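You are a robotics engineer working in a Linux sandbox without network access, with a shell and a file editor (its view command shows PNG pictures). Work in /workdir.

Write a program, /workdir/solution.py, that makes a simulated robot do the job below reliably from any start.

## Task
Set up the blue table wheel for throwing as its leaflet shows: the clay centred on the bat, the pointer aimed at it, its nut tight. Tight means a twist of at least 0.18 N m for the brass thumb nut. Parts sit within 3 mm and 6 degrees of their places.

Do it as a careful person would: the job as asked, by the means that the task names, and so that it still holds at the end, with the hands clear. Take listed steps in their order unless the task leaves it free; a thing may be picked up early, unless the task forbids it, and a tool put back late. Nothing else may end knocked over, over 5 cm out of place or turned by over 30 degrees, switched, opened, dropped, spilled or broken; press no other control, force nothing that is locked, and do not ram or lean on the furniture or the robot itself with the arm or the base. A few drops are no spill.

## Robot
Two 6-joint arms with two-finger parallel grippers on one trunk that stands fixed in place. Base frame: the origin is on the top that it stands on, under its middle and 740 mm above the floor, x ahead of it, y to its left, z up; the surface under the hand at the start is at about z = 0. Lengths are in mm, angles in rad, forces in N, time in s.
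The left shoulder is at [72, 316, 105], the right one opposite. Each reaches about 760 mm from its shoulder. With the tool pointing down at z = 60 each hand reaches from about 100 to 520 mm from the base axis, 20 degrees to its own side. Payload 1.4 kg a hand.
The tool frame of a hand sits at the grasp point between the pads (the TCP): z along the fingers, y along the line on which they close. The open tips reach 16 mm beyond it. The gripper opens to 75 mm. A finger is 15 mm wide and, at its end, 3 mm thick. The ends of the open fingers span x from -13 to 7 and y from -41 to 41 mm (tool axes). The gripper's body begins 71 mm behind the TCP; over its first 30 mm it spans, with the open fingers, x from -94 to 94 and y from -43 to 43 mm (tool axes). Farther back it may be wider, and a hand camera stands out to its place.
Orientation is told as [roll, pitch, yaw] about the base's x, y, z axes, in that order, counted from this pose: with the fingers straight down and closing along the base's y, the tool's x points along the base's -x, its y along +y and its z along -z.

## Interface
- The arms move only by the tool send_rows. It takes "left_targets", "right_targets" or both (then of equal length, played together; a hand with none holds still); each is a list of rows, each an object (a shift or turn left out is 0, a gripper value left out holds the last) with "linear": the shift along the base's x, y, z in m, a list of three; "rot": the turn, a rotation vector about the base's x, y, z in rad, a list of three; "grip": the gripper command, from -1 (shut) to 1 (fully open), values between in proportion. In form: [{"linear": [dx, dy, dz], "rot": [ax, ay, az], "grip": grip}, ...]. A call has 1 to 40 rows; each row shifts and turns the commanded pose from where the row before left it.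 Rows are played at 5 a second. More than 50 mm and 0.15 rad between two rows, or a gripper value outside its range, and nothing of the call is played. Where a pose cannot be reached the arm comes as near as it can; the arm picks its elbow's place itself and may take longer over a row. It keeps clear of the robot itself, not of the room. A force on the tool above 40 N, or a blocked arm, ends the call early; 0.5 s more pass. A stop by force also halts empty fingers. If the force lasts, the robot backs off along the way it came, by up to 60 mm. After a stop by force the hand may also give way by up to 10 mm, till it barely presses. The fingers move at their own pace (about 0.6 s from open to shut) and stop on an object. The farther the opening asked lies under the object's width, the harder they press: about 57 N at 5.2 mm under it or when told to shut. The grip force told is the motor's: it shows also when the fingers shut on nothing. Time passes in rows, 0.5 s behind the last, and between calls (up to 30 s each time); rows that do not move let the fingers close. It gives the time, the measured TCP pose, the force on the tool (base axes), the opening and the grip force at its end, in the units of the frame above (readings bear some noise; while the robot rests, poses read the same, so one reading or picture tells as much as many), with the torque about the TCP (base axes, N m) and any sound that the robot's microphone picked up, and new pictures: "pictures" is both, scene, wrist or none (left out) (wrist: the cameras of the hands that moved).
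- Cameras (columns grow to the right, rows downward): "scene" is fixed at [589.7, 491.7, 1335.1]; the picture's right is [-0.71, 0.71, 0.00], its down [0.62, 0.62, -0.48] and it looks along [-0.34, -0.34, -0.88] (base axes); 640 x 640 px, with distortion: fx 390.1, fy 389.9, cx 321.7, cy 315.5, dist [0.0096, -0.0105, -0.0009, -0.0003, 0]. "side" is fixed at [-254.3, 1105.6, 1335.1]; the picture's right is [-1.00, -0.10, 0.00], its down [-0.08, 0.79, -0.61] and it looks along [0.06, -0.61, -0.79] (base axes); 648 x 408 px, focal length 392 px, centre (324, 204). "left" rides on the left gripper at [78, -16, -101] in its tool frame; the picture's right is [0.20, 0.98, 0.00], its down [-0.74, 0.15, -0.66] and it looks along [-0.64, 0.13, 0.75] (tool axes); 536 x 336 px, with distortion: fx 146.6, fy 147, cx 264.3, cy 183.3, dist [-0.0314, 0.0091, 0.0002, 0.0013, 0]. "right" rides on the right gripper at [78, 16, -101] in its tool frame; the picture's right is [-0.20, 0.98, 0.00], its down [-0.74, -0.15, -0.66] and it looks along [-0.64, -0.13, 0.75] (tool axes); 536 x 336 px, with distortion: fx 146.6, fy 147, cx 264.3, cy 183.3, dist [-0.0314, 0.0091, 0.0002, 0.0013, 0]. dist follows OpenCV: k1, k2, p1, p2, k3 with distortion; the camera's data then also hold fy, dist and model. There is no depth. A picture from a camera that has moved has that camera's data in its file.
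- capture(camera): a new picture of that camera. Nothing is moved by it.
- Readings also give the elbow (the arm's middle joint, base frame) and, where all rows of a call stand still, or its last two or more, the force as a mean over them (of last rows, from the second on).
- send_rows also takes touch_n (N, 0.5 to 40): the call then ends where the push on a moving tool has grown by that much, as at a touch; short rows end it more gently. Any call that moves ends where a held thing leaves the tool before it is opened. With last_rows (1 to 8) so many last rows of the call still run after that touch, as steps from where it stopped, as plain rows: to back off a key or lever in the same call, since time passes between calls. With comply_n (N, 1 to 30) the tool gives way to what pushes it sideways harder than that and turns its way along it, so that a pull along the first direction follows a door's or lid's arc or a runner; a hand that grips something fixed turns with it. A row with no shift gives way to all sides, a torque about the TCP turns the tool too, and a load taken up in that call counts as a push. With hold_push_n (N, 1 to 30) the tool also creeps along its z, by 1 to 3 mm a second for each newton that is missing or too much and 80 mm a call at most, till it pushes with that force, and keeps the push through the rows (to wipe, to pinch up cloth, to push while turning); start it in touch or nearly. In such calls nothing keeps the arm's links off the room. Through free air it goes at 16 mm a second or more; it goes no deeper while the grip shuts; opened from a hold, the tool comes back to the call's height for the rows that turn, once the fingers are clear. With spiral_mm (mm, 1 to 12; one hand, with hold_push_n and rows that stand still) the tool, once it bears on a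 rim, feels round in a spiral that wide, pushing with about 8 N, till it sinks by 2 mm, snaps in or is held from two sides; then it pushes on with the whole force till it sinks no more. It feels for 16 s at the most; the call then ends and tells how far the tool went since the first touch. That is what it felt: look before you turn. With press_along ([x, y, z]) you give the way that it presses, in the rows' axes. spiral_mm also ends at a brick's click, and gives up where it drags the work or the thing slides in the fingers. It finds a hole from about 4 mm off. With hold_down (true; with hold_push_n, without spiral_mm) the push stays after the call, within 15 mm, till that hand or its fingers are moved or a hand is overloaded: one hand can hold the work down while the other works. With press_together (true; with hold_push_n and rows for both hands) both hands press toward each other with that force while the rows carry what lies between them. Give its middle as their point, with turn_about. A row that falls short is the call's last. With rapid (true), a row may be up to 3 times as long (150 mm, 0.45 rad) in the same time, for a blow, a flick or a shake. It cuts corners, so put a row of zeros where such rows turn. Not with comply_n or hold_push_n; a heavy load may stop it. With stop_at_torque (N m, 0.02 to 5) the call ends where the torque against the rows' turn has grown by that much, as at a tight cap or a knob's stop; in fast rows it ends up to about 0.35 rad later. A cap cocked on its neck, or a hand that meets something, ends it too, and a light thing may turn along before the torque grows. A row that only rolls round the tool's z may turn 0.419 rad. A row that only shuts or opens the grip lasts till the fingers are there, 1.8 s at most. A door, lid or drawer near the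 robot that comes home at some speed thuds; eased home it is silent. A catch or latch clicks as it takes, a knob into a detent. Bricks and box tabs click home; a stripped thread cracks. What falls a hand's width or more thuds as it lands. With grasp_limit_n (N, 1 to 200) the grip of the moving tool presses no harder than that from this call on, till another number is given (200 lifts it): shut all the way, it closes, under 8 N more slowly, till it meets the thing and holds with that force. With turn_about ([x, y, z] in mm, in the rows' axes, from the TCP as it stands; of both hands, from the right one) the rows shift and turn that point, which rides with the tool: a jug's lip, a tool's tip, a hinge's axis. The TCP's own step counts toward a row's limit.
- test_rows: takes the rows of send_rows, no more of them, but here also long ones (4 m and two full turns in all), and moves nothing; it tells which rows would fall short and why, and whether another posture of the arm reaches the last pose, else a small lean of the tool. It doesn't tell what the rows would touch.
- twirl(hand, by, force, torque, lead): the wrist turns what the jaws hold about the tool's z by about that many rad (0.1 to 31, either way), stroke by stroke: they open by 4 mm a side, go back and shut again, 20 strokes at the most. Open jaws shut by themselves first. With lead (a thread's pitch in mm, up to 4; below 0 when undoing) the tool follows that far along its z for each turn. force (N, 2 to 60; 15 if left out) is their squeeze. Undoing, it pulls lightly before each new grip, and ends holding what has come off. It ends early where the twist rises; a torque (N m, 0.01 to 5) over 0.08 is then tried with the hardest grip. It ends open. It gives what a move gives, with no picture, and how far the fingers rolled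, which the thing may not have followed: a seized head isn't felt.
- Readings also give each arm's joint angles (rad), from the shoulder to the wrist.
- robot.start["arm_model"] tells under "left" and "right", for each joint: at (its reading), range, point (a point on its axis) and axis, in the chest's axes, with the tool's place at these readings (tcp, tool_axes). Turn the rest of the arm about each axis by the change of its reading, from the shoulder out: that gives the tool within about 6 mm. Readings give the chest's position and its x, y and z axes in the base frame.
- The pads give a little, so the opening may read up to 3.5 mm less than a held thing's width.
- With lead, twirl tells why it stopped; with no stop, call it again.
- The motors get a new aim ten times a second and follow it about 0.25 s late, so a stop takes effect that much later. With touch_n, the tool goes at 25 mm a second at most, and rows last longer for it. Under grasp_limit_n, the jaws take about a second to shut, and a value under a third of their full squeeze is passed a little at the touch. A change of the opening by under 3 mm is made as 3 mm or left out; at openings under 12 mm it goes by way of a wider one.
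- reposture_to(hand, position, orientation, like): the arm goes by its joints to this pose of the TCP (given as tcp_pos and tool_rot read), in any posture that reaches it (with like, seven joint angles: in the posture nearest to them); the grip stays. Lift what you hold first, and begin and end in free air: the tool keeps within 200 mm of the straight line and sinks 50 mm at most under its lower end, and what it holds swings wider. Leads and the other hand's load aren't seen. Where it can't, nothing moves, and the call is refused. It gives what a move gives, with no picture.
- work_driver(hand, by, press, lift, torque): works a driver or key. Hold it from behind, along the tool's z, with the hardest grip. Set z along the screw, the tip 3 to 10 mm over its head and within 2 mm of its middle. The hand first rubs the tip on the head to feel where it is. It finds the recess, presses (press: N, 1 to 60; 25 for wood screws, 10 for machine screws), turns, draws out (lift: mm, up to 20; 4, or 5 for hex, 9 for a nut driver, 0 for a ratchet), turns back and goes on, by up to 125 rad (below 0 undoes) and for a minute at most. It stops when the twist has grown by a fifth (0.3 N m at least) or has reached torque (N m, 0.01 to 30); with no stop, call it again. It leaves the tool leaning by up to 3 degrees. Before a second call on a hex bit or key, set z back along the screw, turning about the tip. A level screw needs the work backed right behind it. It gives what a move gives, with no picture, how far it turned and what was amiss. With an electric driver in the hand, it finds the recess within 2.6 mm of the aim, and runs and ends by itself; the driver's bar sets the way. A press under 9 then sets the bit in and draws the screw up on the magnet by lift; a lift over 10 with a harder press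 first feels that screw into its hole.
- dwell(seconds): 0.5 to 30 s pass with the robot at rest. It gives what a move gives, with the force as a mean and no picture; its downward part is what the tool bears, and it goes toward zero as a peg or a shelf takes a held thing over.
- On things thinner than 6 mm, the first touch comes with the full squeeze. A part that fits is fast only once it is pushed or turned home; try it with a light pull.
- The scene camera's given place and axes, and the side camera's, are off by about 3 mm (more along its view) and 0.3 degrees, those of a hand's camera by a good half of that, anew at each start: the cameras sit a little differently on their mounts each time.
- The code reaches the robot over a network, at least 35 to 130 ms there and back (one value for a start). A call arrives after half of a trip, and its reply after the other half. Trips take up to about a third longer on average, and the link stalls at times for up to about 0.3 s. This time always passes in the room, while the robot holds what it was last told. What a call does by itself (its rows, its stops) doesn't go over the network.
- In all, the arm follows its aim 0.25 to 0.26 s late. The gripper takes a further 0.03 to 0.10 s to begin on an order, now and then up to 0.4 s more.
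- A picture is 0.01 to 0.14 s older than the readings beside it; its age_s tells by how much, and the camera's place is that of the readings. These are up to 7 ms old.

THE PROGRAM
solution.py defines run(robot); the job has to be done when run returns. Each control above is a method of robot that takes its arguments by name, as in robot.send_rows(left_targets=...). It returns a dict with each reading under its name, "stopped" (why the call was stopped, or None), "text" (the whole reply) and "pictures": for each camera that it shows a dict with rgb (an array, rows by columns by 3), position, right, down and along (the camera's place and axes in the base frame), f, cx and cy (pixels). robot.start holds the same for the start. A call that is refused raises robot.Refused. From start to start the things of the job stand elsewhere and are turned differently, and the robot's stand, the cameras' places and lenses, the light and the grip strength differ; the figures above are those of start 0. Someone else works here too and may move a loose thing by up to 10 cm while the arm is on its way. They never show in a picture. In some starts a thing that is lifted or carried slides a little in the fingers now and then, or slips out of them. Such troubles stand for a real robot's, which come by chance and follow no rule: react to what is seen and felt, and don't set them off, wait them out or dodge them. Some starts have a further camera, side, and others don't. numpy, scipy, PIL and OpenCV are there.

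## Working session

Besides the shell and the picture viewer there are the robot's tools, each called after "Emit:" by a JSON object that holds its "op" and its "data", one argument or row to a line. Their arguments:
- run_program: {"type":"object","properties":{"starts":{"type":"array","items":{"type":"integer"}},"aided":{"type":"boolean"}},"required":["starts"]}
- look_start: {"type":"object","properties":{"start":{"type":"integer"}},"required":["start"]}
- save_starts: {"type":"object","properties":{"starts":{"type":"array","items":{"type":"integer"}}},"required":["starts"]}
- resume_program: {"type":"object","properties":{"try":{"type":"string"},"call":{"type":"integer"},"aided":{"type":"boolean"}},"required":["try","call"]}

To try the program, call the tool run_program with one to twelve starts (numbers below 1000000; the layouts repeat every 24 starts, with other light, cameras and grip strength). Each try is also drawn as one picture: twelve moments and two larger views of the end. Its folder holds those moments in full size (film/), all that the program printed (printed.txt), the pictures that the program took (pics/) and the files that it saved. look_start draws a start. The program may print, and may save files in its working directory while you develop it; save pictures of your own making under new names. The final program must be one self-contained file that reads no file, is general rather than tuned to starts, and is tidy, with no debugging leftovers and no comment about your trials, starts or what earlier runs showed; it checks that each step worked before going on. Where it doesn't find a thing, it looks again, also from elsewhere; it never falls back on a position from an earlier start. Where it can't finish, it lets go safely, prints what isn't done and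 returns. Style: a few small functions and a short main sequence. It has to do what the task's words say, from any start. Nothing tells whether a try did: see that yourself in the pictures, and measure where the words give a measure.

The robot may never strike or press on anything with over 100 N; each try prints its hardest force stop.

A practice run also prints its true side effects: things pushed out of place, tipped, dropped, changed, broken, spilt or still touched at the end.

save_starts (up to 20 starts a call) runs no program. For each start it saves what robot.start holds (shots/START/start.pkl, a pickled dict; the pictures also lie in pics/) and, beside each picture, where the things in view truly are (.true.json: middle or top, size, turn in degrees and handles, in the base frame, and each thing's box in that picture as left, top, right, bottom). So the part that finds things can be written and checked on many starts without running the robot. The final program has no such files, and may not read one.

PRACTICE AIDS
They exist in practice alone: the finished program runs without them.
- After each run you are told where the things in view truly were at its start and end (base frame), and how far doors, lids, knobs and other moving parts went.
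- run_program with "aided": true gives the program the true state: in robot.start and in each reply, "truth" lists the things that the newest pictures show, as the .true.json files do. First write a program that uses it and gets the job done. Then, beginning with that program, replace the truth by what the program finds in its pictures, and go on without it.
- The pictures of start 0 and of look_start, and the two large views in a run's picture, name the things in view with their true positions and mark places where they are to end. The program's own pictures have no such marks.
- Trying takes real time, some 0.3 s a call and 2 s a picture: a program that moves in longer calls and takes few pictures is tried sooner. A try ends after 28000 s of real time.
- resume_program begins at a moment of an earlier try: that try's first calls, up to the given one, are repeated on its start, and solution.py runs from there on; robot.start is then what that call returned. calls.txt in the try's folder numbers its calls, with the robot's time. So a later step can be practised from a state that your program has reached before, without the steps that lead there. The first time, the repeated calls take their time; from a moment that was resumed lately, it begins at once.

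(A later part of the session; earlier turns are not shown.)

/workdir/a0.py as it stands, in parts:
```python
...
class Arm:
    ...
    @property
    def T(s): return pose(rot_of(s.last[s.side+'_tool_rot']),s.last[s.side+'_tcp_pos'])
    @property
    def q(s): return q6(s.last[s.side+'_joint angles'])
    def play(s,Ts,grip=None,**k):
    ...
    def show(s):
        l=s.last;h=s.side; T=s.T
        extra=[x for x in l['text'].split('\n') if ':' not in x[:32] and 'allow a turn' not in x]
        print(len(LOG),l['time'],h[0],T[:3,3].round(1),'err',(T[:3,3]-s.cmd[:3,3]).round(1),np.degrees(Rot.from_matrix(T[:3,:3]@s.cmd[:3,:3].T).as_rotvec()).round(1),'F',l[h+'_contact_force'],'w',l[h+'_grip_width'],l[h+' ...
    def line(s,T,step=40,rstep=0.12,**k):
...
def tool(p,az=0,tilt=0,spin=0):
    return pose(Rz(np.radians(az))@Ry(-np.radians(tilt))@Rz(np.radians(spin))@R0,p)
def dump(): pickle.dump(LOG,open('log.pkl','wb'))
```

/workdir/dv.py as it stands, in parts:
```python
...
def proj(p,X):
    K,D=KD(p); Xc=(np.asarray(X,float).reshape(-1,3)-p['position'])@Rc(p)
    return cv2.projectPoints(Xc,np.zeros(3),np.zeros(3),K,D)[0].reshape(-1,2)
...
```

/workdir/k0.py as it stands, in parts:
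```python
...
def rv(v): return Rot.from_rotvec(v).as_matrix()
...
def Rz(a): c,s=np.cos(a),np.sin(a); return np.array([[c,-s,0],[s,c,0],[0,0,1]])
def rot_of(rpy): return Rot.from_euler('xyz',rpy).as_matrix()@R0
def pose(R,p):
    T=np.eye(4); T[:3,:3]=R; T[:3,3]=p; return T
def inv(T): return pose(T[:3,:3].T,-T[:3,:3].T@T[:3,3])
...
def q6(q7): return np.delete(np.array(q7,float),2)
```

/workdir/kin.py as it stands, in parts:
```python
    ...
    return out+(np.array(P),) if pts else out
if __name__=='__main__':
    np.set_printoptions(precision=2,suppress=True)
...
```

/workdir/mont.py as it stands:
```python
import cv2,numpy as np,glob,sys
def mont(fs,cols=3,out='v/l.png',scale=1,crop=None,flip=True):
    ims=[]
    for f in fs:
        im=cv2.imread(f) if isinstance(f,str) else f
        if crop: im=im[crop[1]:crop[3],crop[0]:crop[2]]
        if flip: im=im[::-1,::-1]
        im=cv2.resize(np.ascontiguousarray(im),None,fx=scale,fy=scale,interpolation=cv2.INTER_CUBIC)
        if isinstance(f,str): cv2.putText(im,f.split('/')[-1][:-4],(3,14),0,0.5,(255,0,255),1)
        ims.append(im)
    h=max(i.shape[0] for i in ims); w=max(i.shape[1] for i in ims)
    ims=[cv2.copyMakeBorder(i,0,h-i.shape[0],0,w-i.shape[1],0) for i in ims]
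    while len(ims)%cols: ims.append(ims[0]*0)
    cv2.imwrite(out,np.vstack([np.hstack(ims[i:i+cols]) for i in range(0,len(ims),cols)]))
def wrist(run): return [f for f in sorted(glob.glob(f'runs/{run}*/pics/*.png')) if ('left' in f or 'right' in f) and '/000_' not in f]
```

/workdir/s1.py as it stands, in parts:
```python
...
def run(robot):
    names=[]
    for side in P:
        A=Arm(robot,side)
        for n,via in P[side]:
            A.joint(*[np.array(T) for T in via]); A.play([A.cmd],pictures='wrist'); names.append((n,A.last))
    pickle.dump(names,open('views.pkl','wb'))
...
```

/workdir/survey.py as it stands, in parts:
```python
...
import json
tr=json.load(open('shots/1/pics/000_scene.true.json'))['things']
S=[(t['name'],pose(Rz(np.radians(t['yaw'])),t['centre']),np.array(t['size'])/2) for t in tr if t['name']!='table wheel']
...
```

View /workdir/v/l.png

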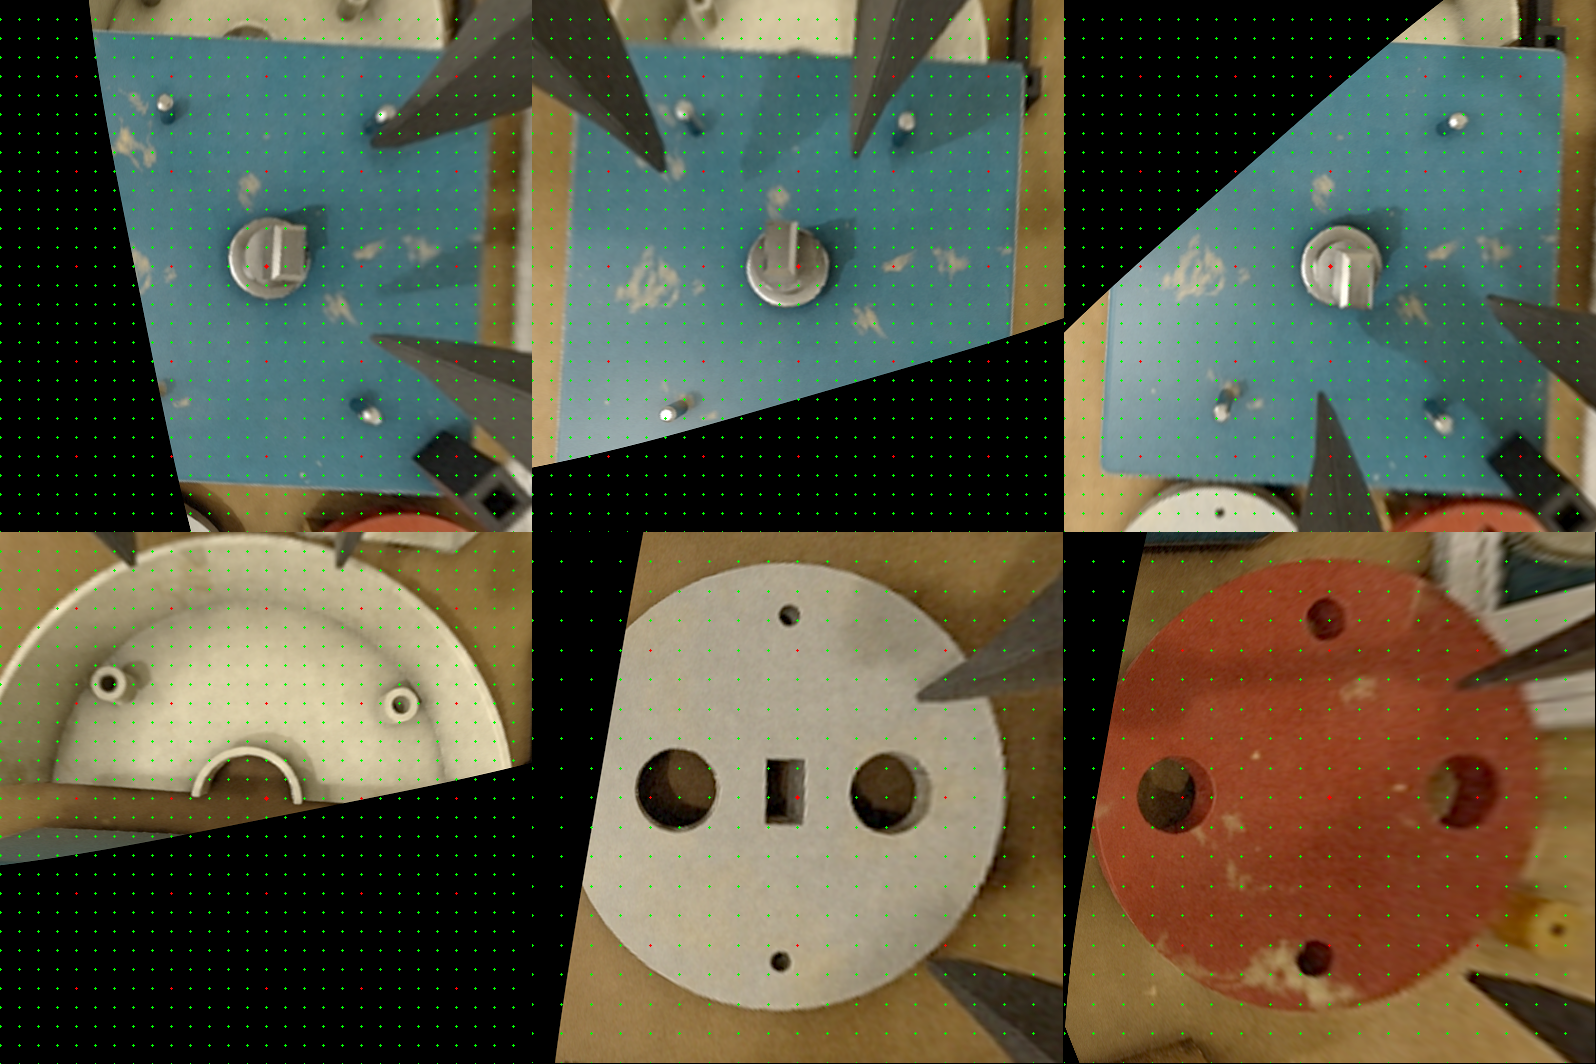

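```bash
cd /workdir; cat > h0.py <<'E'
import cv2
from scipy.spatial import ConvexHull
def place(T,P): return P@T[:3,:3].T+T[:3,3]
def lathe(profile,x=0,y=0,n=32,arc=(0,360)):
    a=np.radians(np.linspace(*arc,n,endpoint=arc[1]-arc[0]<360))
    return np.vstack([np.c_[x+r*np.cos(a),y+r*np.sin(a),np.full(n,z)] for r,z in profile])
def cyl(r,z0,z1,x=0,y=0,n=32,arc=(0,360)): return lathe([(r,z0),(r,z1)],x,y,n,arc)
def box(hx,hy,z0,z1,x=0,y=0,yaw=0):
    return np.array([[i*hx,j*hy,z] for i in(1,-1) for j in(1,-1) for z in(z0,z1)],float)@Rz(yaw).T+[x,y,0]
class Hull:
    def __init__(s,pts,*holes):
        s.pts=np.array(pts,float); h=ConvexHull(s.pts); s.holes=[Hull(p) for p in holes]
        s.planes=h.equations[np.unique(h.equations.round(4)+0.,axis=0,return_index=True)[1]]
        s.mid=(s.pts.min(0)+s.pts.max(0))/2; s.radius=np.linalg.norm(s.pts-s.mid,axis=1).max()
        E=[]; n=h.equations[:,:3]
        for i,(tri,near) in enumerate(zip(h.simplices,h.neighbors)):
            for k,j in enumerate(near):
                if j>i and n[i]@n[j]<0.99999:
                    a,b=np.delete(tri,k); m=int(np.linalg.norm(s.pts[a]-s.pts[b])/2.5)+1
                    E+=[(a,b,(t+.5)/m,m,*n[i],*n[j]) for t in range(m)]
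        s.E=np.array(E)
    def samples(s,pts=None):
        pts=s.pts if pts is None else pts
        a,b=pts[s.E[:,0].astype(int)],pts[s.E[:,1].astype(int)]
        return np.c_[a+(b-a)*s.E[:,2:3],(b-a)/s.E[:,3:4],s.E[:,4:]]
    def depth(s,P): return (P@s.planes[:,:3].T+s.planes[:,3]).max(1)
    def span(s,eye,D,grow):
        den=D@s.planes[:,:3].T; t=(grow-s.planes[:,3]-s.planes[:,:3]@eye)/np.where(np.abs(den)<1e-9,1e-9,den)
        return np.where(den<=-1e-9,t,0).max(1).clip(0),np.where(den>-1e-9,t,1).min(1).clip(None,1)
    def hides(s,eye,P):
        D=P-eye; L=np.linalg.norm(D,axis=1); t=((D@(s.mid-eye))/L**2).clip(0,1)
        near=np.linalg.norm(eye+D*t[:,None]-s.mid,axis=1)<s.radius
        out=np.zeros(len(P),bool)
        if near.any():
            t0,t1=s.span(eye,D[near],-0.05); thick=t1-t0
            for h in s.holes:
                a,b=h.span(eye,D[near],0.1); thick=thick-(np.minimum(b,t1)-np.maximum(a,t0)).clip(0)
            out[near]=thick*L[near]>0.2
        return out
class Cam:
    def __init__(s,pic):
        s.T=pose(Rot.from_matrix(np.array([pic['right'],pic['down'],pic['along']]).T).as_matrix(),pic['position'])
        s.f=np.array([pic['f'],pic.get('fy',pic['f'])]); s.c=np.array([pic['cx'],pic['cy']]); s.dist=np.array(pic.get('dist',np.zeros(5)),float)
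        s.img=pic['rgb'].astype(np.float32); s.size=np.array(s.img.shape[1::-1])
    def pixel(s,Q):
        z=np.maximum(Q[...,2],1e-3); x,y=(Q[...,0]/z).clip(-3,3),(Q[...,1]/z).clip(-3,3); r=x*x+y*y
        k1,k2,p1,p2,k3=s.dist; rr=np.minimum(r,5); g=1+rr*(k1+rr*(k2+rr*k3))
        return np.stack([x*g+2*p1*x*y+p2*(r+2*x*x),y*g+p1*(r+2*y*y)+2*p2*x*y],-1)*s.f+s.c
    def project(s,P): return s.pixel((P-s.T[:3,3])@s.T[:3,:3])
    def inside(s,uv,m=2): return ((uv>m)&(uv<s.size-1-m)).all(-1)
    def look(s,uv,img=None):
        uv=uv.astype(np.float32); return cv2.remap(s.img if img is None else img,uv[...,0],uv[...,1],cv2.INTER_CUBIC,borderMode=cv2.BORDER_REPLICATE)
def finger_hulls(w,m=1.0):
    out=[]
    for sg in (1,-1):
        P=[(x,sg*y,z) for z,x0,x1,t in ((16+m,-2,7,3),(-5,-20,6,6),(-50,-75,2,29),(-72,-90,0,29)) for x in (x0-m,x1+m) for y in (w/2-m,w/2+t+m)]
        out.append(Hull(P))
    return out+[Hull(box(46,70,-200,-62,-43))]
E
cat > models0.py <<'E'
D0=dict(deck=64,hw=125,rr=4,px=54,py=76,pr=4,ph=80,cr=20,ch=78,sr=14,sh=92,tx=6,ty=10.5,th=112,sx=105,so=12,si=6.5,st=94,
 pR=122,pRi=118,pH=40,pf=4,pc=25,pco=29,pch=14,bo=8.5,bi=4.5,bh=16,pg=1,bx=76,by=54,
 hR=75,hb=10,hf=14,hfx=36,hsx=6.5,hsy=11,hp=3.7,hpy=59,
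 bR=78,bf=13,bfx=49,bp=6.5,bpy=58,
 pinr=6,pinc=1.5,posth=113,neck=4.5,neckh=127,stud=3,
 nr=13.5,nh=14,ni=3.5, ew=11,eh=15,ei=4.8,bw=6,bz0=0,bz1=12,bl=78,tipz=6,tipw=4,tz0=2,tz1=10,rkx=70,rky=22,ballr=25,ballh=22)
def rounded(hx,hy,z0,z1,r):
    return np.array([(i*(hx-r)+i*r*np.cos(a)*np.cos(e),j*(hy-r)+j*r*np.sin(a)*np.cos(e),z+k*r*(np.sin(e)-1)) for i in(1,-1) for j in(1,-1) for z,k in((z1,1),(z0,-1))
        for a in np.linspace(0,np.pi/2,4) for e in np.linspace(0,np.pi/2,4)])
def half(r,z0,z1,g,n=49):
    a=np.degrees(np.arcsin(g/r)); return cyl(r,z0,z1,n=n,arc=(a,180-a))
def build(d):
    g=type('D',(),d); M={}
    M['wheel']=[[rounded(g.hw,g.hw,0,g.deck,g.rr)],[cyl(g.cr,g.deck,g.ch)],[cyl(g.sr,g.ch,g.sh)],[box(g.tx,g.ty,g.sh,g.th)],
       [box(g.so,g.so,g.deck,g.st,g.sx,-g.sx,np.pi/4),box(g.si,g.si,g.deck+2,g.st,g.sx,-g.sx,np.pi/4)]]+[[lathe([(g.pr,g.deck),(g.pr,g.ph-2),(g.pr-1.5,g.ph)],i*g.px,j*g.py,24)] for i in(1,-1) for j in(1,-1)]
    M['pan']=[[half(g.pR,0,g.pH,g.pg),cyl(g.pRi,g.pf,g.pH,n=96),cyl(g.pc,0,g.pf)],[half(g.pco,g.pf,g.pch,g.pg,17),cyl(g.pc,0,g.pch)]]+[[cyl(g.bo,g.pf,g.bh,i*g.bx,g.by,24),cyl(g.bi,0,g.bh,i*g.bx,g.by,24)] for i in(1,-1)]
    M['head']=[[cyl(g.hR,g.hb,20,n=96),box(g.hsx,g.hsy,g.hb,20)]+[cyl(g.hf,g.hb,20,i*g.hfx) for i in(1,-1)]+[cyl(g.hp,g.hb,20,0,i*g.hpy,16) for i in(1,-1)]]
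    M['bat']=[[cyl(g.bR,0,9,n=96)]+[cyl(g.bf,0,9,i*g.bfx) for i in(1,-1)]+[cyl(g.bp,0,9,0,i*g.bpy,20) for i in(1,-1)]]
    M['pin']=[[lathe([(g.pinr,0),(g.pinr,10-g.pinc),(g.pinr-g.pinc,10)],n=24)]]
    M['post']=[[box(6,6,4,g.posth)],[box(g.neck,g.neck,g.posth,g.neckh)],[cyl(g.stud,g.neckh,140,n=16)]]
    M['rack']=[[box(g.rkx,g.rky,0,30)]]
    M['nut']=[[cyl(g.nr,0,g.nh),cyl(g.ni,0,g.nh,n=16)]]
    M['pointer']=[[box(g.ew,g.ew,0,g.eh),box(g.ei,g.ei,0,g.eh)],[box((g.bl-g.ew)/2,g.bw,g.bz0,g.bz1,(g.bl+g.ew)/2)],
        [np.vstack([box(0,g.tipw,g.tz0,g.tz1,g.bl)[:4],box(0,.5,g.tipz-.5,g.tipz+.5,100)[:4]])]]
    M['ball']=[[lathe([(g.ballr*np.cos(e),g.ballh*(1+np.sin(e))) for e in np.linspace(-1.45,1.45,19)])]]
    M['die']=[[cyl(22.5,0,10)]]
    return M
def truth_poses(things):
    out=[]
    for t in things:
        c=np.array(t['centre'],float); y=np.radians(t['yaw']); n=t['name']; z0=t['foot_top_z'][0]
        k={'splash pan half':('pan',0,(0,-61.5),0),'aluminium head':('head',90,(0,0),0),'small red bat':('bat',90,(0,0),0),'stiff clay ball':('ball',0,(0,0),0),'bat pin':('pin',0,(0,0),12),
           'gauge post':('post',0,(0,0),-4),'gauge pointer':('pointer',180,(-44.5,0),0),'brass thumb nut':('nut',0,(0,0),0),'table wheel':('wheel',90,(0,0),0),'pin rack':('rack',90,(0,0),0),'blue bar die':('die',0,(0,0),0),'red strap die':('die',0,(0,0),0)}.get(n)
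        if k:
            R=Rz(y+np.radians(k[1])); out.append((k[0],pose(R,np.array([c[0],c[1],z0+k[3]])+R@[*k[2],0])))
    return out
E
cat > ba.py <<'E'
exec(open('k0.py').read()); exec(open('h0.py').read()); exec(open('models0.py').read())
import pickle,json,sys,time
from mont import mont
np.set_printoptions(precision=2,suppress=True,linewidth=200)
class Model:
    def __init__(s,spec):
        s.hulls=[Hull(*h) for h in spec]
        S=[];s.keep=[]
        for h in s.hulls:
            for k,e in enumerate([h]+h.holes):
                X=e.samples(); ok=h.depth(X[:,:3])<0.1 if k else np.ones(len(X),bool)
                if k: ok&=(X[:,6:9]*X[:,9:]).sum(1)<0.8
                s.keep.append(ok); S.append(X[ok])
        s.S=np.vstack(S); s.crease=(s.S[:,6:9]*s.S[:,9:]).sum(1)<0.6
        s.which=np.concatenate([np.full(len(x),i) for i,x in enumerate(S)])
    def repos(s,spec):
        es=[e for h in s.hulls for e in [h]+h.holes]; ps=[p for h in spec for p in h]
        return np.vstack([e.samples(p)[k,:3] for e,p,k in zip(es,ps,s.keep)])
def visible(cam,m,T,occ):
    eye=place(inv(T),cam.T[:3,3]); V=eye-m.S[:,:3]
    i=np.flatnonzero(m.crease|((V*m.S[:,6:9]).sum(1)*(V*m.S[:,9:]).sum(1)<0))
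    P=place(T,m.S[i,:3]); ok=cam.inside(cam.project(P))&((P-cam.T[:3,3])@cam.T[:3,2]>20); i,P=i[ok],P[ok]
    for hs,To in occ:
        if not len(i): break
        Ti=inv(To); e=place(Ti,cam.T[:3,3]); Q=place(Ti,P); ok=np.ones(len(i),bool)
        for h in hs: ok&=~h.hides(e,Q)
        i,P=i[ok],P[ok]
    return i
def measure(cam,P,Tg,reach):
    uv=cam.project(P); t=cam.project(P+Tg*.5)-cam.project(P-Tg*.5); L=np.linalg.norm(t,axis=1)+1e-9; t/=L[:,None]; n=t@[[0,1],[-1,0]]
    s=np.arange(-reach-1.5,reach+1.6,.5)
    I=sum(cam.look(uv[:,None]+n[:,None]*s[:,None]+t[:,None]*k) for k in(-.7,0,.7))/3
    G=np.linalg.norm(I[:,2:]-I[:,:-2],axis=2); s=s[1:-1]
    a,b,c=G[:,:-2],G[:,1:-1],G[:,2:]; s=s[1:-1]
    pk=(b>a)&(b>=c); off=s+.25*(c-a)/np.maximum(2*b-a-c,1e-6)*pk
    st=np.minimum(b,25)*pk*np.exp(-.5*(s/(.7*reach))**2)
    k=st.argmax(1); r=np.arange(len(P)); g=b[r,k]*pk[r,k]
    return uv,n,off[r,k],np.minimum(L,2.5)/2.5*g*g/(g*g+100)
def jac(cam,P,n):
    Q=(P-cam.T[:3,3])@cam.T[:3,:3]; z=Q[:,2]; nf=n*cam.f
    return np.c_[nf/z[:,None],-(nf*Q[:,:2]).sum(1)/z**2]@cam.T[:3,:3].T
def draw(cam,items,sc=3,crop=None):
    im=cv2.resize((255*(cam.img[:,:,::-1]/255)**.7).astype(np.uint8),None,fx=sc,fy=sc,interpolation=cv2.INTER_CUBIC)
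    for P in items:
        for u,v in (cam.project(P)+.5)*sc-.5: cv2.circle(im,(int(round(u)),int(round(v))),0 if sc<3 else 1,(0,255,0),-1)
    return im if crop is None else im[crop[1]*sc:crop[3]*sc,crop[0]*sc:crop[2]*sc]
def load(run):
    V=[]
    for n,l in pickle.load(open(run+'/views.pkl','rb')):
        for side,p in l['pictures'].items():
            c=Cam(p); c.name=n; c.side=side; c.T0=c.T.copy(); c.tool=pose(rot_of(l[side+'_tool_rot']),l[side+'_tcp_pos']); c.q=q6(l[side+'_joint angles']); c.mount=inv(c.tool)@c.T; c.w=l[side+'_grip_width']; V.append(c)
    return V
def vis_all(c,objs,M):
    occ=[(M[k].hulls,T) for k,T in objs]+[(FH,c.T@inv(c.mount))]
    return [visible(c,M[k],T,occ) if np.linalg.norm(T[:3,3]-c.T[:3,3])<480 else np.zeros(0,int) for k,T in objs]
FH=finger_hulls(75,2)
def camfit(c,objs,M,reaches):
    for it,reach in enumerate(reaches):
        if it%3==0: I=vis_all(c,objs,M)
        P=np.vstack([place(T,M[k].S[i,:3]) for (k,T),i in zip(objs,I)]); Tg=np.vstack([M[k].S[i,3:6]@T[:3,:3].T for (k,T),i in zip(objs,I)])
        uv,n,d,w=measure(c,P,Tg,reach); g=jac(c,P,n); J=-np.c_[g,np.cross(P-c.T[:3,3],g)]
        e=np.r_[c.T[:3,3]-c.T0[:3,3],Rot.from_matrix(c.T[:3,:3]@c.T0[:3,:3].T).as_rotvec()]; W=np.diag([1/25]*3+[1/.03**2]*3)*4
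        x=np.zeros(6)
        for _ in range(5):
            ww=w/(1+((d-J@x)/(.3*reach))**2)/(.3*reach)**2
            x=np.linalg.solve(J.T@(J*ww[:,None])+W,J.T@(ww*d)-W@e)
        c.T=pose(rv(x[3:])@c.T[:3,:3],c.T[:3,3]+x[:3])
    return (w*(np.abs(d)<.8)).sum()/max(w.sum(),1),w.sum()
if __name__=='__main__':
    V=load('runs/007_start1')
    objs=truth_poses(json.load(open('shots/1/pics/000_scene.true.json'))['things']+[dict(name='pin rack',centre=[410,-170,15],yaw=-75,foot_top_z=[0,30])])
    M={k:Model(s) for k,s in build(D0).items()}
    for c in V:
        s=camfit(c,objs,M,[14,14,12,10,8,7,6,5,4,3,3,2,2])
        E=c.T@inv(c.mount); print(c.name,np.round(s,2),E[:3,3]-c.tool[:3,3],np.degrees(Rot.from_matrix(E[:3,:3]@c.tool[:3,:3].T).as_rotvec()))
    pickle.dump((D0,objs,[c.T for c in V]),open('ba0.pkl','wb'))
E
time python3 ba.py
```

```text
wheel-110_0 [  0.84 527.11] [-2.9   4.39  1.11] [ 0.46 -0.44  3.26]
wheel-60_0 [  0.8  847.08] [-2.78 -0.45  1.12] [ 0.53 -0.3   2.93]
wheel0_0 [   0.71 1401.16] [ 0.13 -1.16  1.1 ] [ 0.35 -0.2   2.97]
wheel50_0 [  0.78 714.73] [ 2.3  -0.91  1.96] [ 0.14 -0.06  2.88]
wheel95_0 [  0.7 600.1] [2.52 1.47 1.16] [ 0.38 -0.19  3.11]
wheel40_30 [  0.7  741.62] [-0.53 -1.68  0.58] [-0.39 -1.7   2.43]
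wheel-10_30 [   0.72 1236.14] [-1.46 -0.35 -0.02] [-1.16  0.3   2.56]
wheel-60_30 [  0.71 672.62] [-3.67  0.51  0.49] [-0.37  1.31  2.53]
wheel-50_60 [  0.76 558.47] [-3.06  0.72 -1.62] [-1.77  2.1   1.31]
wheel0_60 [  0.74 842.37] [-1.41  0.41 -1.88] [-2.25 -0.06  1.35]
sock-70_30 [  0.84 783.63] [-2.8   2.35  1.17] [0.36 1.41 2.71]
sock20_30 [  0.66 637.62] [ 0.68 -0.37 -0.53] [-0.68 -1.19  2.5 ]
sock-20_60 [  0.77 645.72] [-3.67 -1.68 -2.4 ] [-2.05  0.66  1.59]
peg0_30 [   0.71 1237.88] [-1.5   0.06 -0.31] [-1.5  -0.12  2.55]
peg0_0 [   0.75 1309.8 ] [-0.33  0.56  0.68] [-0.05 -0.21  3.3 ]
pan-70_0 [  0.61 847.84] [-1.28 -0.11 -1.46] [0.76 1.26 2.09]
pan20_0 [   0.67 1051.08] [-0.42 -0.23 -0.3 ] [-0.07 -0.9   3.37]
pan90_0 [  0.56 941.09] [ 0.04 -1.    0.04] [ 0.4  -1.16  2.11]
pan70_35 [  0.7  888.59] [-1.17  0.92 -0.01] [-1.14 -2.47  1.88]
pan20_35 [  0.68 922.72] [-0.47 -1.54 -1.09] [-1.81 -0.62  2.47]
pan-30_30 [  0.6  977.93] [-0.88 -1.49 -1.12] [-1.64  0.8   2.56]
pan290_0 [  0.7  631.28] [-2.18  0.    0.78] [-0.82 -3.3   2.53]
pan280_40 [  0.63 628.52] [ 2.03 -1.79 -1.83] [-0.69 -1.97  1.08]
ptr-30_20 [  0.65 377.35] [-0.96  1.48  3.13] [0.89 2.77 3.14]
ptr0_30 [  0.66 378.42] [ 4.03 -3.37 -2.16] [-3.16 -1.41  0.77]
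ptr60_20 [  0.66 790.3 ] [ 3.9   1.37 -2.29] [-0.4  -0.14  2.57]
ptr30_45 [  0.66 725.28] [ 2.25  0.49 -0.99] [-1.83 -0.63  2.16]
park [  0.66 894.75] [-1.5  -0.76 -0.96] [-2.24 -1.28  2.4 ]
head0_0 [  0.91 817.29] [ 4.13 -0.32 -0.3 ] [-2.4  -1.01  0.62]
head130_0 [  0.76 784.  ] [-0.2  -0.72  0.99] [-2.05 -1.84  0.4 ]
head60_40 [  0.86 751.58] [-0.31  0.12 -0.94] [-2.16 -0.84 -0.59]
head40_65 [  0.83 769.29] [ 1.34 -0.27 -0.57] [-1.37 -0.88 -1.45]
bat60_30 [  0.72 563.01] [-1.32  1.35 -1.23] [-2.73 -0.43 -0.72]
bat40_45 [  0.57 453.71] [-1.33  1.01 -0.95] [ 0.16  0.21 -0.89]
bat0_30 [  0.82 568.97] [ 1.32 -0.25  1.52] [-2.09 -0.49 -0.23]
nut30_40 [  0.76 135.54] [-0.01  2.51 -2.21] [1.69 1.46 1.21]
nut-10_40 [  0.77 140.34] [-0.96  2.38  0.85] [-1.8  -0.07 -0.26]
pin90_0 [  0.87 634.65] [-0.17  0.84  2.27] [-2.12 -0.97  0.43]
pin60_30 [  0.89 655.69] [-0.86  1.27  0.51] [-2.23  0.12 -0.08]
pin-60_0 [  0.87 466.1 ] [ 2.86 -3.09 -0.28] [-2.47 -0.    0.4 ]
post20_30 [  0.76 605.77] [-0.31  0.64  1.95] [-2.21 -0.23 -0.61]
post50_45 [  0.86 576.49] [-2.22  1.36 -1.56] [-1.73  0.34 -0.98]
post20_70 [  0.7  395.06] [ 0.63  0.8  -1.72] [-0.91 -0.15 -0.79]
post-20_60 [  0.86 244.98] [ 0.34 -0.4   2.73] [-1.73 -0.33 -0.84]
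post50_50 [  0.89 602.71] [-1.32  2.05 -1.1 ] [-1.67  0.41 -1.04]
ball40_0 [  0.85 400.67] [3.75 0.66 0.56] [-2.25 -1.56  0.58]
ball40_20 [  0.92 393.69] [ 2.61 -0.9   1.1 ] [-2.06 -1.17 -0.14]
real	0m8.996s
user	0m8.859s
sys	0m0.360s
```

```bash
cd /workdir; cat > ba2.py <<'E'
from ba import *
import scipy.sparse as sp
def bundle(V,d,objs,reaches,fixed=(),d0=None,sig=2.5):
    d0=d0 or dict(d); keys=[k for k in d if k not in fixed]; objs=list(objs); o0=list(objs)
    for reach in reaches:
        M={k:Model(s) for k,s in build(d).items()}
        dS={k:[] for k in M}
        for key in keys:
            s2=build({**d,key:d[key]+.01})
            for k in M: dS[k].append((M[k].repos(s2[k])-M[k].S[:,:3])/.01)
        dS={k:np.array(v) for k,v in dS.items()}
        nk,no=len(keys),len(objs); N=nk+3*no+6*len(V); Js=[];ds=[];ws=[]
        for ci,c in enumerate(V):
            for oi,((k,T),i) in enumerate(zip(objs,vis_all(c,objs,M))):
                if not len(i): continue
                P=place(T,M[k].S[i,:3]); uv,n,dd,w=measure(c,P,M[k].S[i,3:6]@T[:3,:3].T,reach); g=jac(c,P,n)
                J=np.zeros((len(i),N)); J[:,:nk]=np.einsum('kij,ij->ik',dS[k][:,i],g@T[:3,:3])
                J[:,nk+3*oi:nk+3*oi+3]=np.c_[g[:,:2],np.cross(P-T[:3,3],g)[:,2]]
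                J[:,nk+3*no+6*ci:][:,:6]=-np.c_[g,np.cross(P-c.T[:3,3],g)]
                Js.append(sp.csr_matrix(J)); ds.append(dd); ws.append(w)
        J=sp.vstack(Js).tocsr(); dd=np.concatenate(ds); w=np.concatenate(ws)
        e=[np.array([d[k]-d0[k] for k in keys])]; W=[np.full(nk,1/sig**2)]
        for (k,T),(_,T0) in zip(objs,o0): e.append(np.r_[(T-T0)[:2,3],Rot.from_matrix(T[:3,:3]@T0[:3,:3].T).as_rotvec()[2]]); W.append(np.array([1/.3**2,1/.3**2,1/.005**2])*(1e4 if k=='wheel' else 1))
        for c in V: e.append(np.r_[c.T[:3,3]-c.T0[:3,3],Rot.from_matrix(c.T[:3,:3]@c.T0[:3,:3].T).as_rotvec()]); W.append([1/25]*3+[1/.03**2]*3)
        e=np.concatenate(e); W=np.concatenate(W)*4; x=np.zeros(N)
        for _ in range(6):
            ww=w/(1+((dd-J@x)/(.25*reach))**2)/(.25*reach)**2
            H=(J.T@sp.diags(ww)@J).toarray()+np.diag(W); x=np.linalg.solve(H,J.T@(ww*dd)-W*e)
        d={**d,**{k:d[k]+x[i] for i,k in enumerate(keys)}}
        objs=[(k,pose(Rz(x[nk+3*i+2])@T[:3,:3],T[:3,3]+[*x[nk+3*i:nk+3*i+2],0])) for i,(k,T) in enumerate(objs)]
        for ci,c in enumerate(V): y=x[nk+3*no+6*ci:][:6]; c.T=pose(rv(y[3:])@c.T[:3,:3],c.T[:3,3]+y[:3])
        print(reach,round((w*(np.abs(dd)<.6)).sum()/w.sum(),3),end='; ',flush=True)
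    sd=np.sqrt(np.diag(np.linalg.inv(H)))*2
    print(); print(' '.join(f'{k}={d[k]:.2f}({sd[i]:.2f})' for i,k in enumerate(keys)))
    return d,objs
def crops(V,objs,d,items,out='v/l.png',cols=4,px=400):
    M={k:Model(s) for k,s in build(d).items()}; ims=[]
    for name,X,r in items:
        c=[v for v in V if v.name==name][0]; u,v=c.project(np.array([X],float))[0].round().astype(int)
        u=int(np.clip(u,r,536-r)); v=int(np.clip(v,r,336-r)); sc=int(px/(2*r))
        im=draw(c,[place(T,M[k].S[i,:3]) for (k,T),i in zip(objs,vis_all(c,objs,M))],sc,(u-r,v-r,u+r,v+r))
        ims.append(im)
    mont(ims,cols,out)
if __name__=='__main__':
    V=load('runs/007_start1'); d,objs,Ts=pickle.load(open('ba0.pkl','rb'))
    for c,T in zip(V,Ts): c.T=T
    d,objs=bundle(V,D0,objs,[5,4,4,3,3,3,2,2,2,2],fixed=('hw','pR','hR','bR','pH','rkx','rky'))
    pickle.dump((d,objs,[c.T for c in V]),open('ba1.pkl','wb'))
    crops(V,objs,d,[('wheel-10_30',(380,230,90),33),('wheel-50_60',(380,230,90),33),('wheel95_0',(380,230,90),33),('wheel-50_60',(326,306,70),33),('sock-70_30',(485,125,80),33),('wheel40_30',(485,125,80),50),('sock-20_60',(434,154,70),33),('peg0_30',(255,355,40),66),
     ('pan280_40',(373,540,10),66),('pan20_35',(300,430,10),40),('ptr60_20',(538,400,8),40),('ptr-30_20',(538,434,8),66)])
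E
time python3 ba2.py
```

```text
5 0.571; 4 0.66; 4 0.681; 3 0.723; 3 0.714; 3 0.723; 2 0.758; 2 0.778; 2 0.765; 2 0.784; 
deck=66.35(0.06) rr=8.05(0.12) px=55.13(0.05) py=75.16(0.06) pr=3.96(0.03) ph=81.45(0.08) cr=19.90(0.04) ch=81.30(0.09) sr=14.01(0.05) sh=94.34(0.09) tx=6.07(0.05) ty=10.48(0.07) th=110.36(0.11) sx=102.19(0.06) so=11.80(0.03) si=6.50(0.09) st=96.24(0.07) pRi=118.25(0.03) pf=0.04(0.19) pc=24.78(0.06) pco=26.03(0.08) pch=18.64(0.08) bo=8.67(0.04) bi=4.76(0.06) bh=17.90(0.08) pg=1.52(0.07) bx=75.78(0.05) by=55.90(0.07) hb=11.41(0.07) hf=14.00(0.04) hfx=36.08(0.06) hsx=6.50(0.10) hsy=10.90(0.14) hp=3.53(0.09) hpy=58.14(0.13) bf=13.23(0.04) bfx=50.19(0.06) bp=6.87(0.07) bpy=58.10(0.10) pinr=5.90(0.09) pinc=1.68(0.30) posth=114.40(0.11) neck=4.03(0.05) neckh=126.69(0.12) stud=2.67(0.07) nr=13.14(0.11) nh=14.51(0.16) ni=3.12(0.27) ew=10.86(0.07) eh=15.22(0.17) ei=4.50(0.12) bw=6.02(0.08) bz0=1.09(0.26) bz1=9.74(0.19) bl=74.88(0.26) tipz=7.20(0.39) tipw=6.14(0.23) tz0=3.88(0.58) tz1=7.37(0.37) ballr=25.90(0.07) ballh=21.77(0.08)
real	0m18.904s
user	0m18.549s
sys	0m0.570s
```

View /workdir/v/l.png

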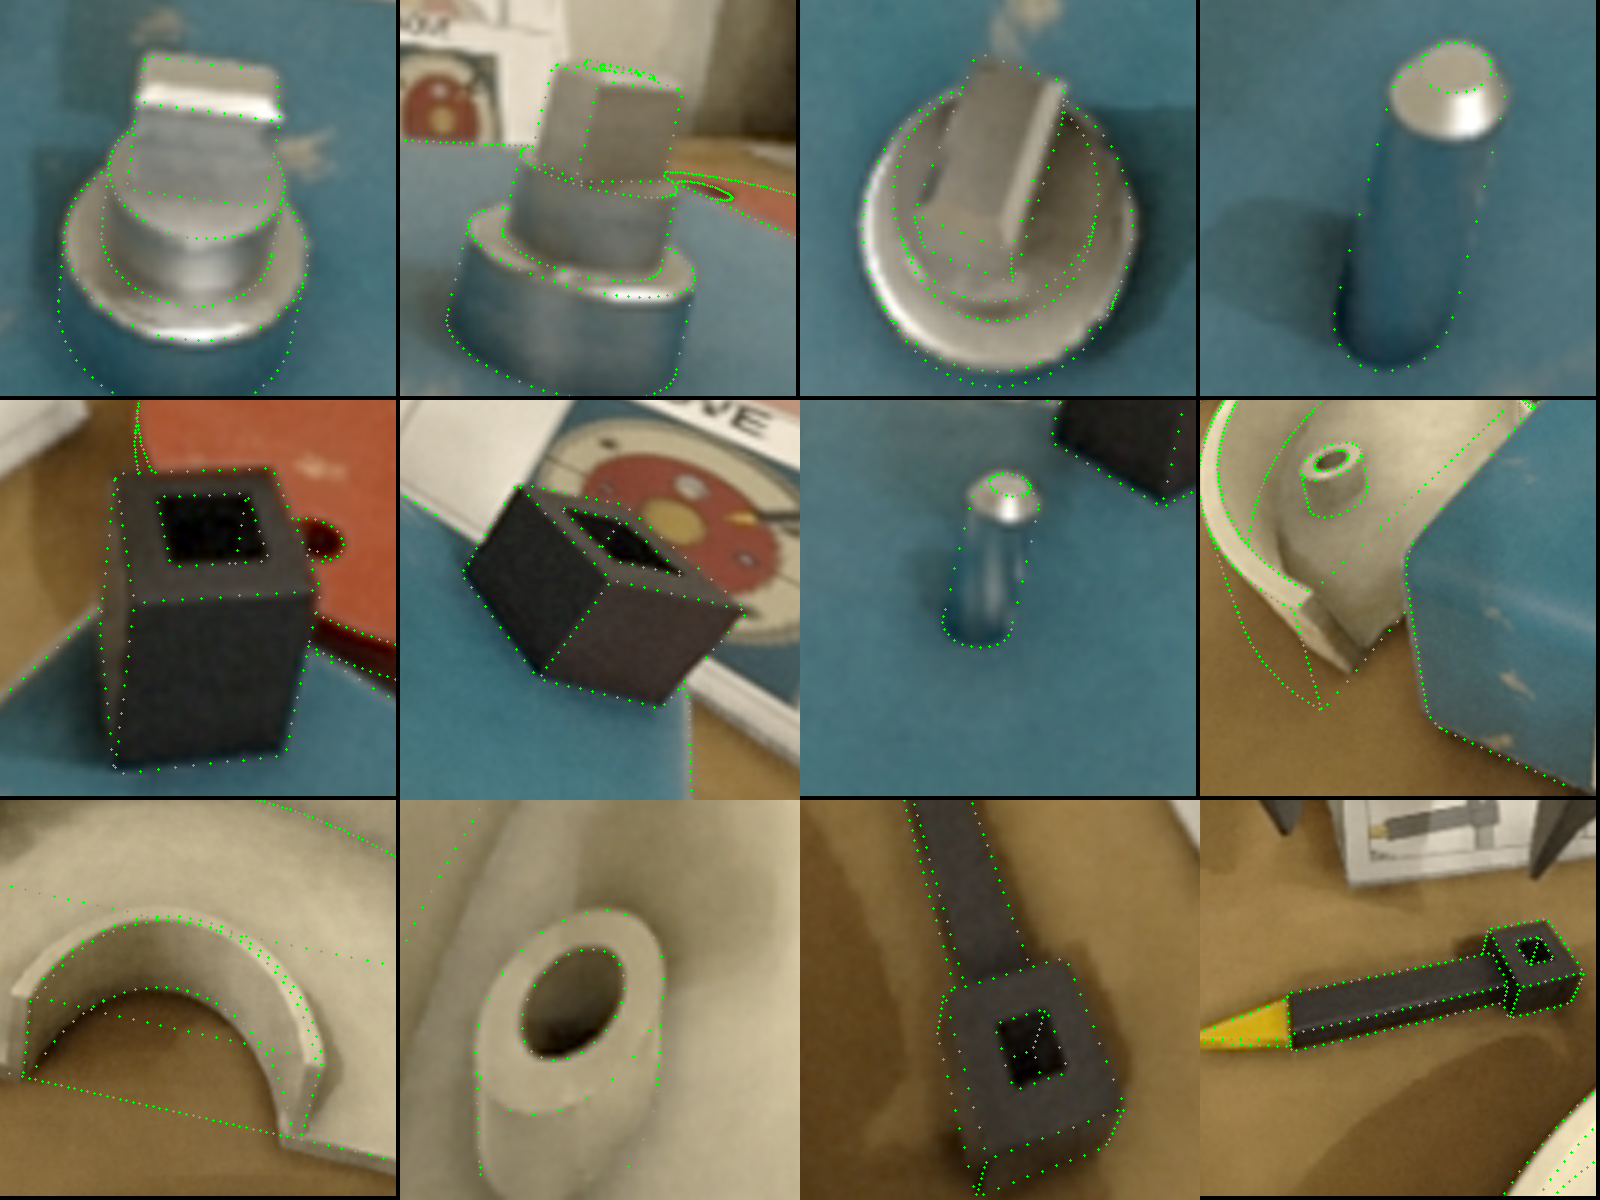

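```bash
cd /workdir; python3 - <<'E'
import re
s=open('models0.py').read()
s=s.replace("deck=64,hw=125,rr=4,px=54,py=76,pr=4,ph=80,cr=20,ch=78,sr=14,sh=92,tx=6,ty=10.5,th=112,sx=105,so=12,si=6.5,st=94,","deck=66,hw=125,rr=8,px=55.2,py=76,pr=4,ph=82,pc1=2.5,pc2=1.8,cr=20,ch=82,cc=1,sr=14,sh=94,tx=6,ty=10.5,th=112,tc1=3,tc2=2.5,sx=102.2,so=12,si=6.5,st=96,")
s=s.replace("pR=122,pRi=118,pH=40,pf=4,pc=25,pco=29,pch=14,bo=8.5,bi=4.5,bh=16,pg=1,bx=76,by=54,","pR=122,pRi=118.3,pRb=112,pRib=109,pH=40,pf=3,pc=24,pco=27,pch=18,bo=8.7,bi=4.7,bh=18,pg=1,bx=76,by=55.2,")
s=s.replace("[cyl(g.cr,g.deck,g.ch)]","[lathe([(g.cr,g.deck),(g.cr,g.ch-g.cc),(g.cr-g.cc,g.ch)])]")
s=s.replace("[box(g.tx,g.ty,g.sh,g.th)]","[np.vstack([box(g.tx,g.ty,g.sh,g.th-g.tc1),box(g.tx-g.tc2,g.ty,g.th-.1,g.th)[1::2]])]")
s=s.replace("(g.pr,g.ph-2),(g.pr-1.5,g.ph)","(g.pr,g.ph-g.pc1),(g.pr-g.pc2,g.ph)")
s=s.replace("[half(g.pR,0,g.pH,g.pg),cyl(g.pRi,g.pf,g.pH,n=96),","[np.vstack([half(g.pRb,0,0,g.pg)[:49],half(g.pR,g.pH,0,g.pg)[:49]]),lathe([(g.pRib,g.pf),(g.pRi,g.pH)],n=96),")
s=s.replace("hb=10","hb=11.4").replace("hpy=59","hpy=58").replace("bfx=49,bp=6.5","bfx=50,bp=6.8").replace("posth=113,neck=4.5,neckh=127","posth=114,neck=4,neckh=127").replace("ei=4.8,bw=6,bz0=0,bz1=12,bl=78,tipz=6,tipw=4,tz0=2,tz1=10","ei=4.5,bw=6,bz0=0,bz1=10,bl=75,tipz=5,tipw=6,tz0=1,tz1=9")
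open('models0.py','w').write(s)
s=open('ba.py').read()
s=s.replace("                s.keep.append(ok)","                for o in h.holes:\n                    if o is not e: ok&=~((o.depth(X[:,:3])<.01)&(o.depth(X[:,:3]+[0,0,.3])<-.1)|(o.depth(X[:,:3])<.01)&(o.depth(X[:,:3]-[0,0,.3])<-.1))|(k>0)\n                s.keep.append(ok)")
open('ba.py','w').write(s)
E
cat > ba3.py <<'E'
from ba2 import *
V=load('runs/007_start1'); d,objs,Ts=pickle.load(open('ba1.pkl','rb'))
for c,T in zip(V,Ts): c.T=T
d,objs=bundle(V,D0,objs,[4,3,3,2,2,2,2,1.5,1.5,1.5],fixed=('hw','pR','hR','bR','pH','rkx','rky','th'))
pickle.dump((d,objs,[c.T for c in V]),open('ba2.pkl','wb'))
print([(k,T[:3,3].round(1).tolist(),round(float(np.degrees(np.arctan2(T[1,0],T[0,0]))),1)) for k,T in objs])
crops(V,objs,d,[('pan280_40',(290,540,20),66),('pan20_35',(375,380,10),50),('head60_40',(300,-30,20),100),('head0_0',(305,-14,20),50),('bat40_45',(470,-13,30),100),('nut30_40',(630,-73,7),25),('post50_50',(405,-171,35),25),('pin90_0',(362,-183,35),20),
     ('pin90_0',(453,-158,125),50),('post20_70',(453,-158,122),33),('ptr-30_20',(538,474,8),33),('ball40_20',(221,-149,22),50)])
E
python3 ba3.py
```

```text
4 0.688; 3 0.76; 3 0.787; 2 0.825; 2 0.835; 2 0.837; 2 0.835; 1.5 0.846; 1.5 0.849; 1.5 0.849; 
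deck=66.48(0.05) rr=7.95(0.10) px=55.19(0.04) py=75.17(0.04) pr=3.93(0.03) ph=81.63(0.06) pc1=1.96(0.17) pc2=1.41(0.05) cr=19.93(0.05) ch=82.46(0.10) cc=0.98(0.16) sr=14.04(0.04) sh=94.49(0.07) tx=6.05(0.05) ty=10.42(0.06) tc1=1.47(0.34) tc2=1.06(0.20) sx=102.28(0.05) so=11.81(0.03) si=6.50(0.07) st=96.34(0.06) pRi=118.13(0.03) pRb=114.58(0.08) pRib=111.32(0.04) pf=3.65(0.05) pc=24.43(0.04) pco=28.29(0.04) pch=19.62(0.05) bo=8.70(0.03) bi=4.77(0.04) bh=17.94(0.06) pg=1.02(0.06) bx=75.75(0.04) by=55.70(0.05) hb=11.40(0.06) hf=14.00(0.03) hfx=36.08(0.05) hsx=6.51(0.07) hsy=10.91(0.11) hp=3.53(0.07) hpy=58.15(0.10) bf=13.22(0.03) bfx=50.21(0.05) bp=6.86(0.05) bpy=58.14(0.08) pinr=5.96(0.07) pinc=1.56(0.24) posth=114.45(0.09) neck=4.03(0.04) neckh=126.63(0.10) stud=2.69(0.05) nr=13.18(0.09) nh=14.50(0.13) ni=3.11(0.21) ew=10.94(0.06) eh=14.81(0.13) ei=4.53(0.10) bw=6.00(0.06) bz0=0.61(0.20) bz1=9.35(0.15) bl=75.52(0.17) tipz=6.55(0.30) tipw=6.33(0.18) tz0=3.51(0.50) tz1=6.63(0.30) ballr=25.87(0.06) ballh=21.79(0.07)
[('pan', [374.0, 375.9, 0.0], -1.4), ('pan', [369.1, 527.8, 0.0], -3.5), ('head', [315.2, -14.5, 0.0], -2.3), ('bat', [491.8, -3.3, 28.0], -1.7), ('ball', [220.4, -150.0, 0.0], -119.0), ('pin', [361.6, -183.1, 30.0], -75.0), ('pin', [404.9, -171.3, 30.0], -75.0), ('post', [453.4, -158.3, 0.0], -74.9), ('pointer', [539.7, 389.8, 0.0], 90.4), ('nut', [630.5, -73.2, 0.0], -105.0), ('wheel', [380.0, 230.0, 0.0], 0.0), ('die', [415.9, -270.7, 0.0], -90.0), ('die', [337.8, -270.7, 0.0], -90.0), ('rack', [409.8, -170.1, 0.0], 15.2)]
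```

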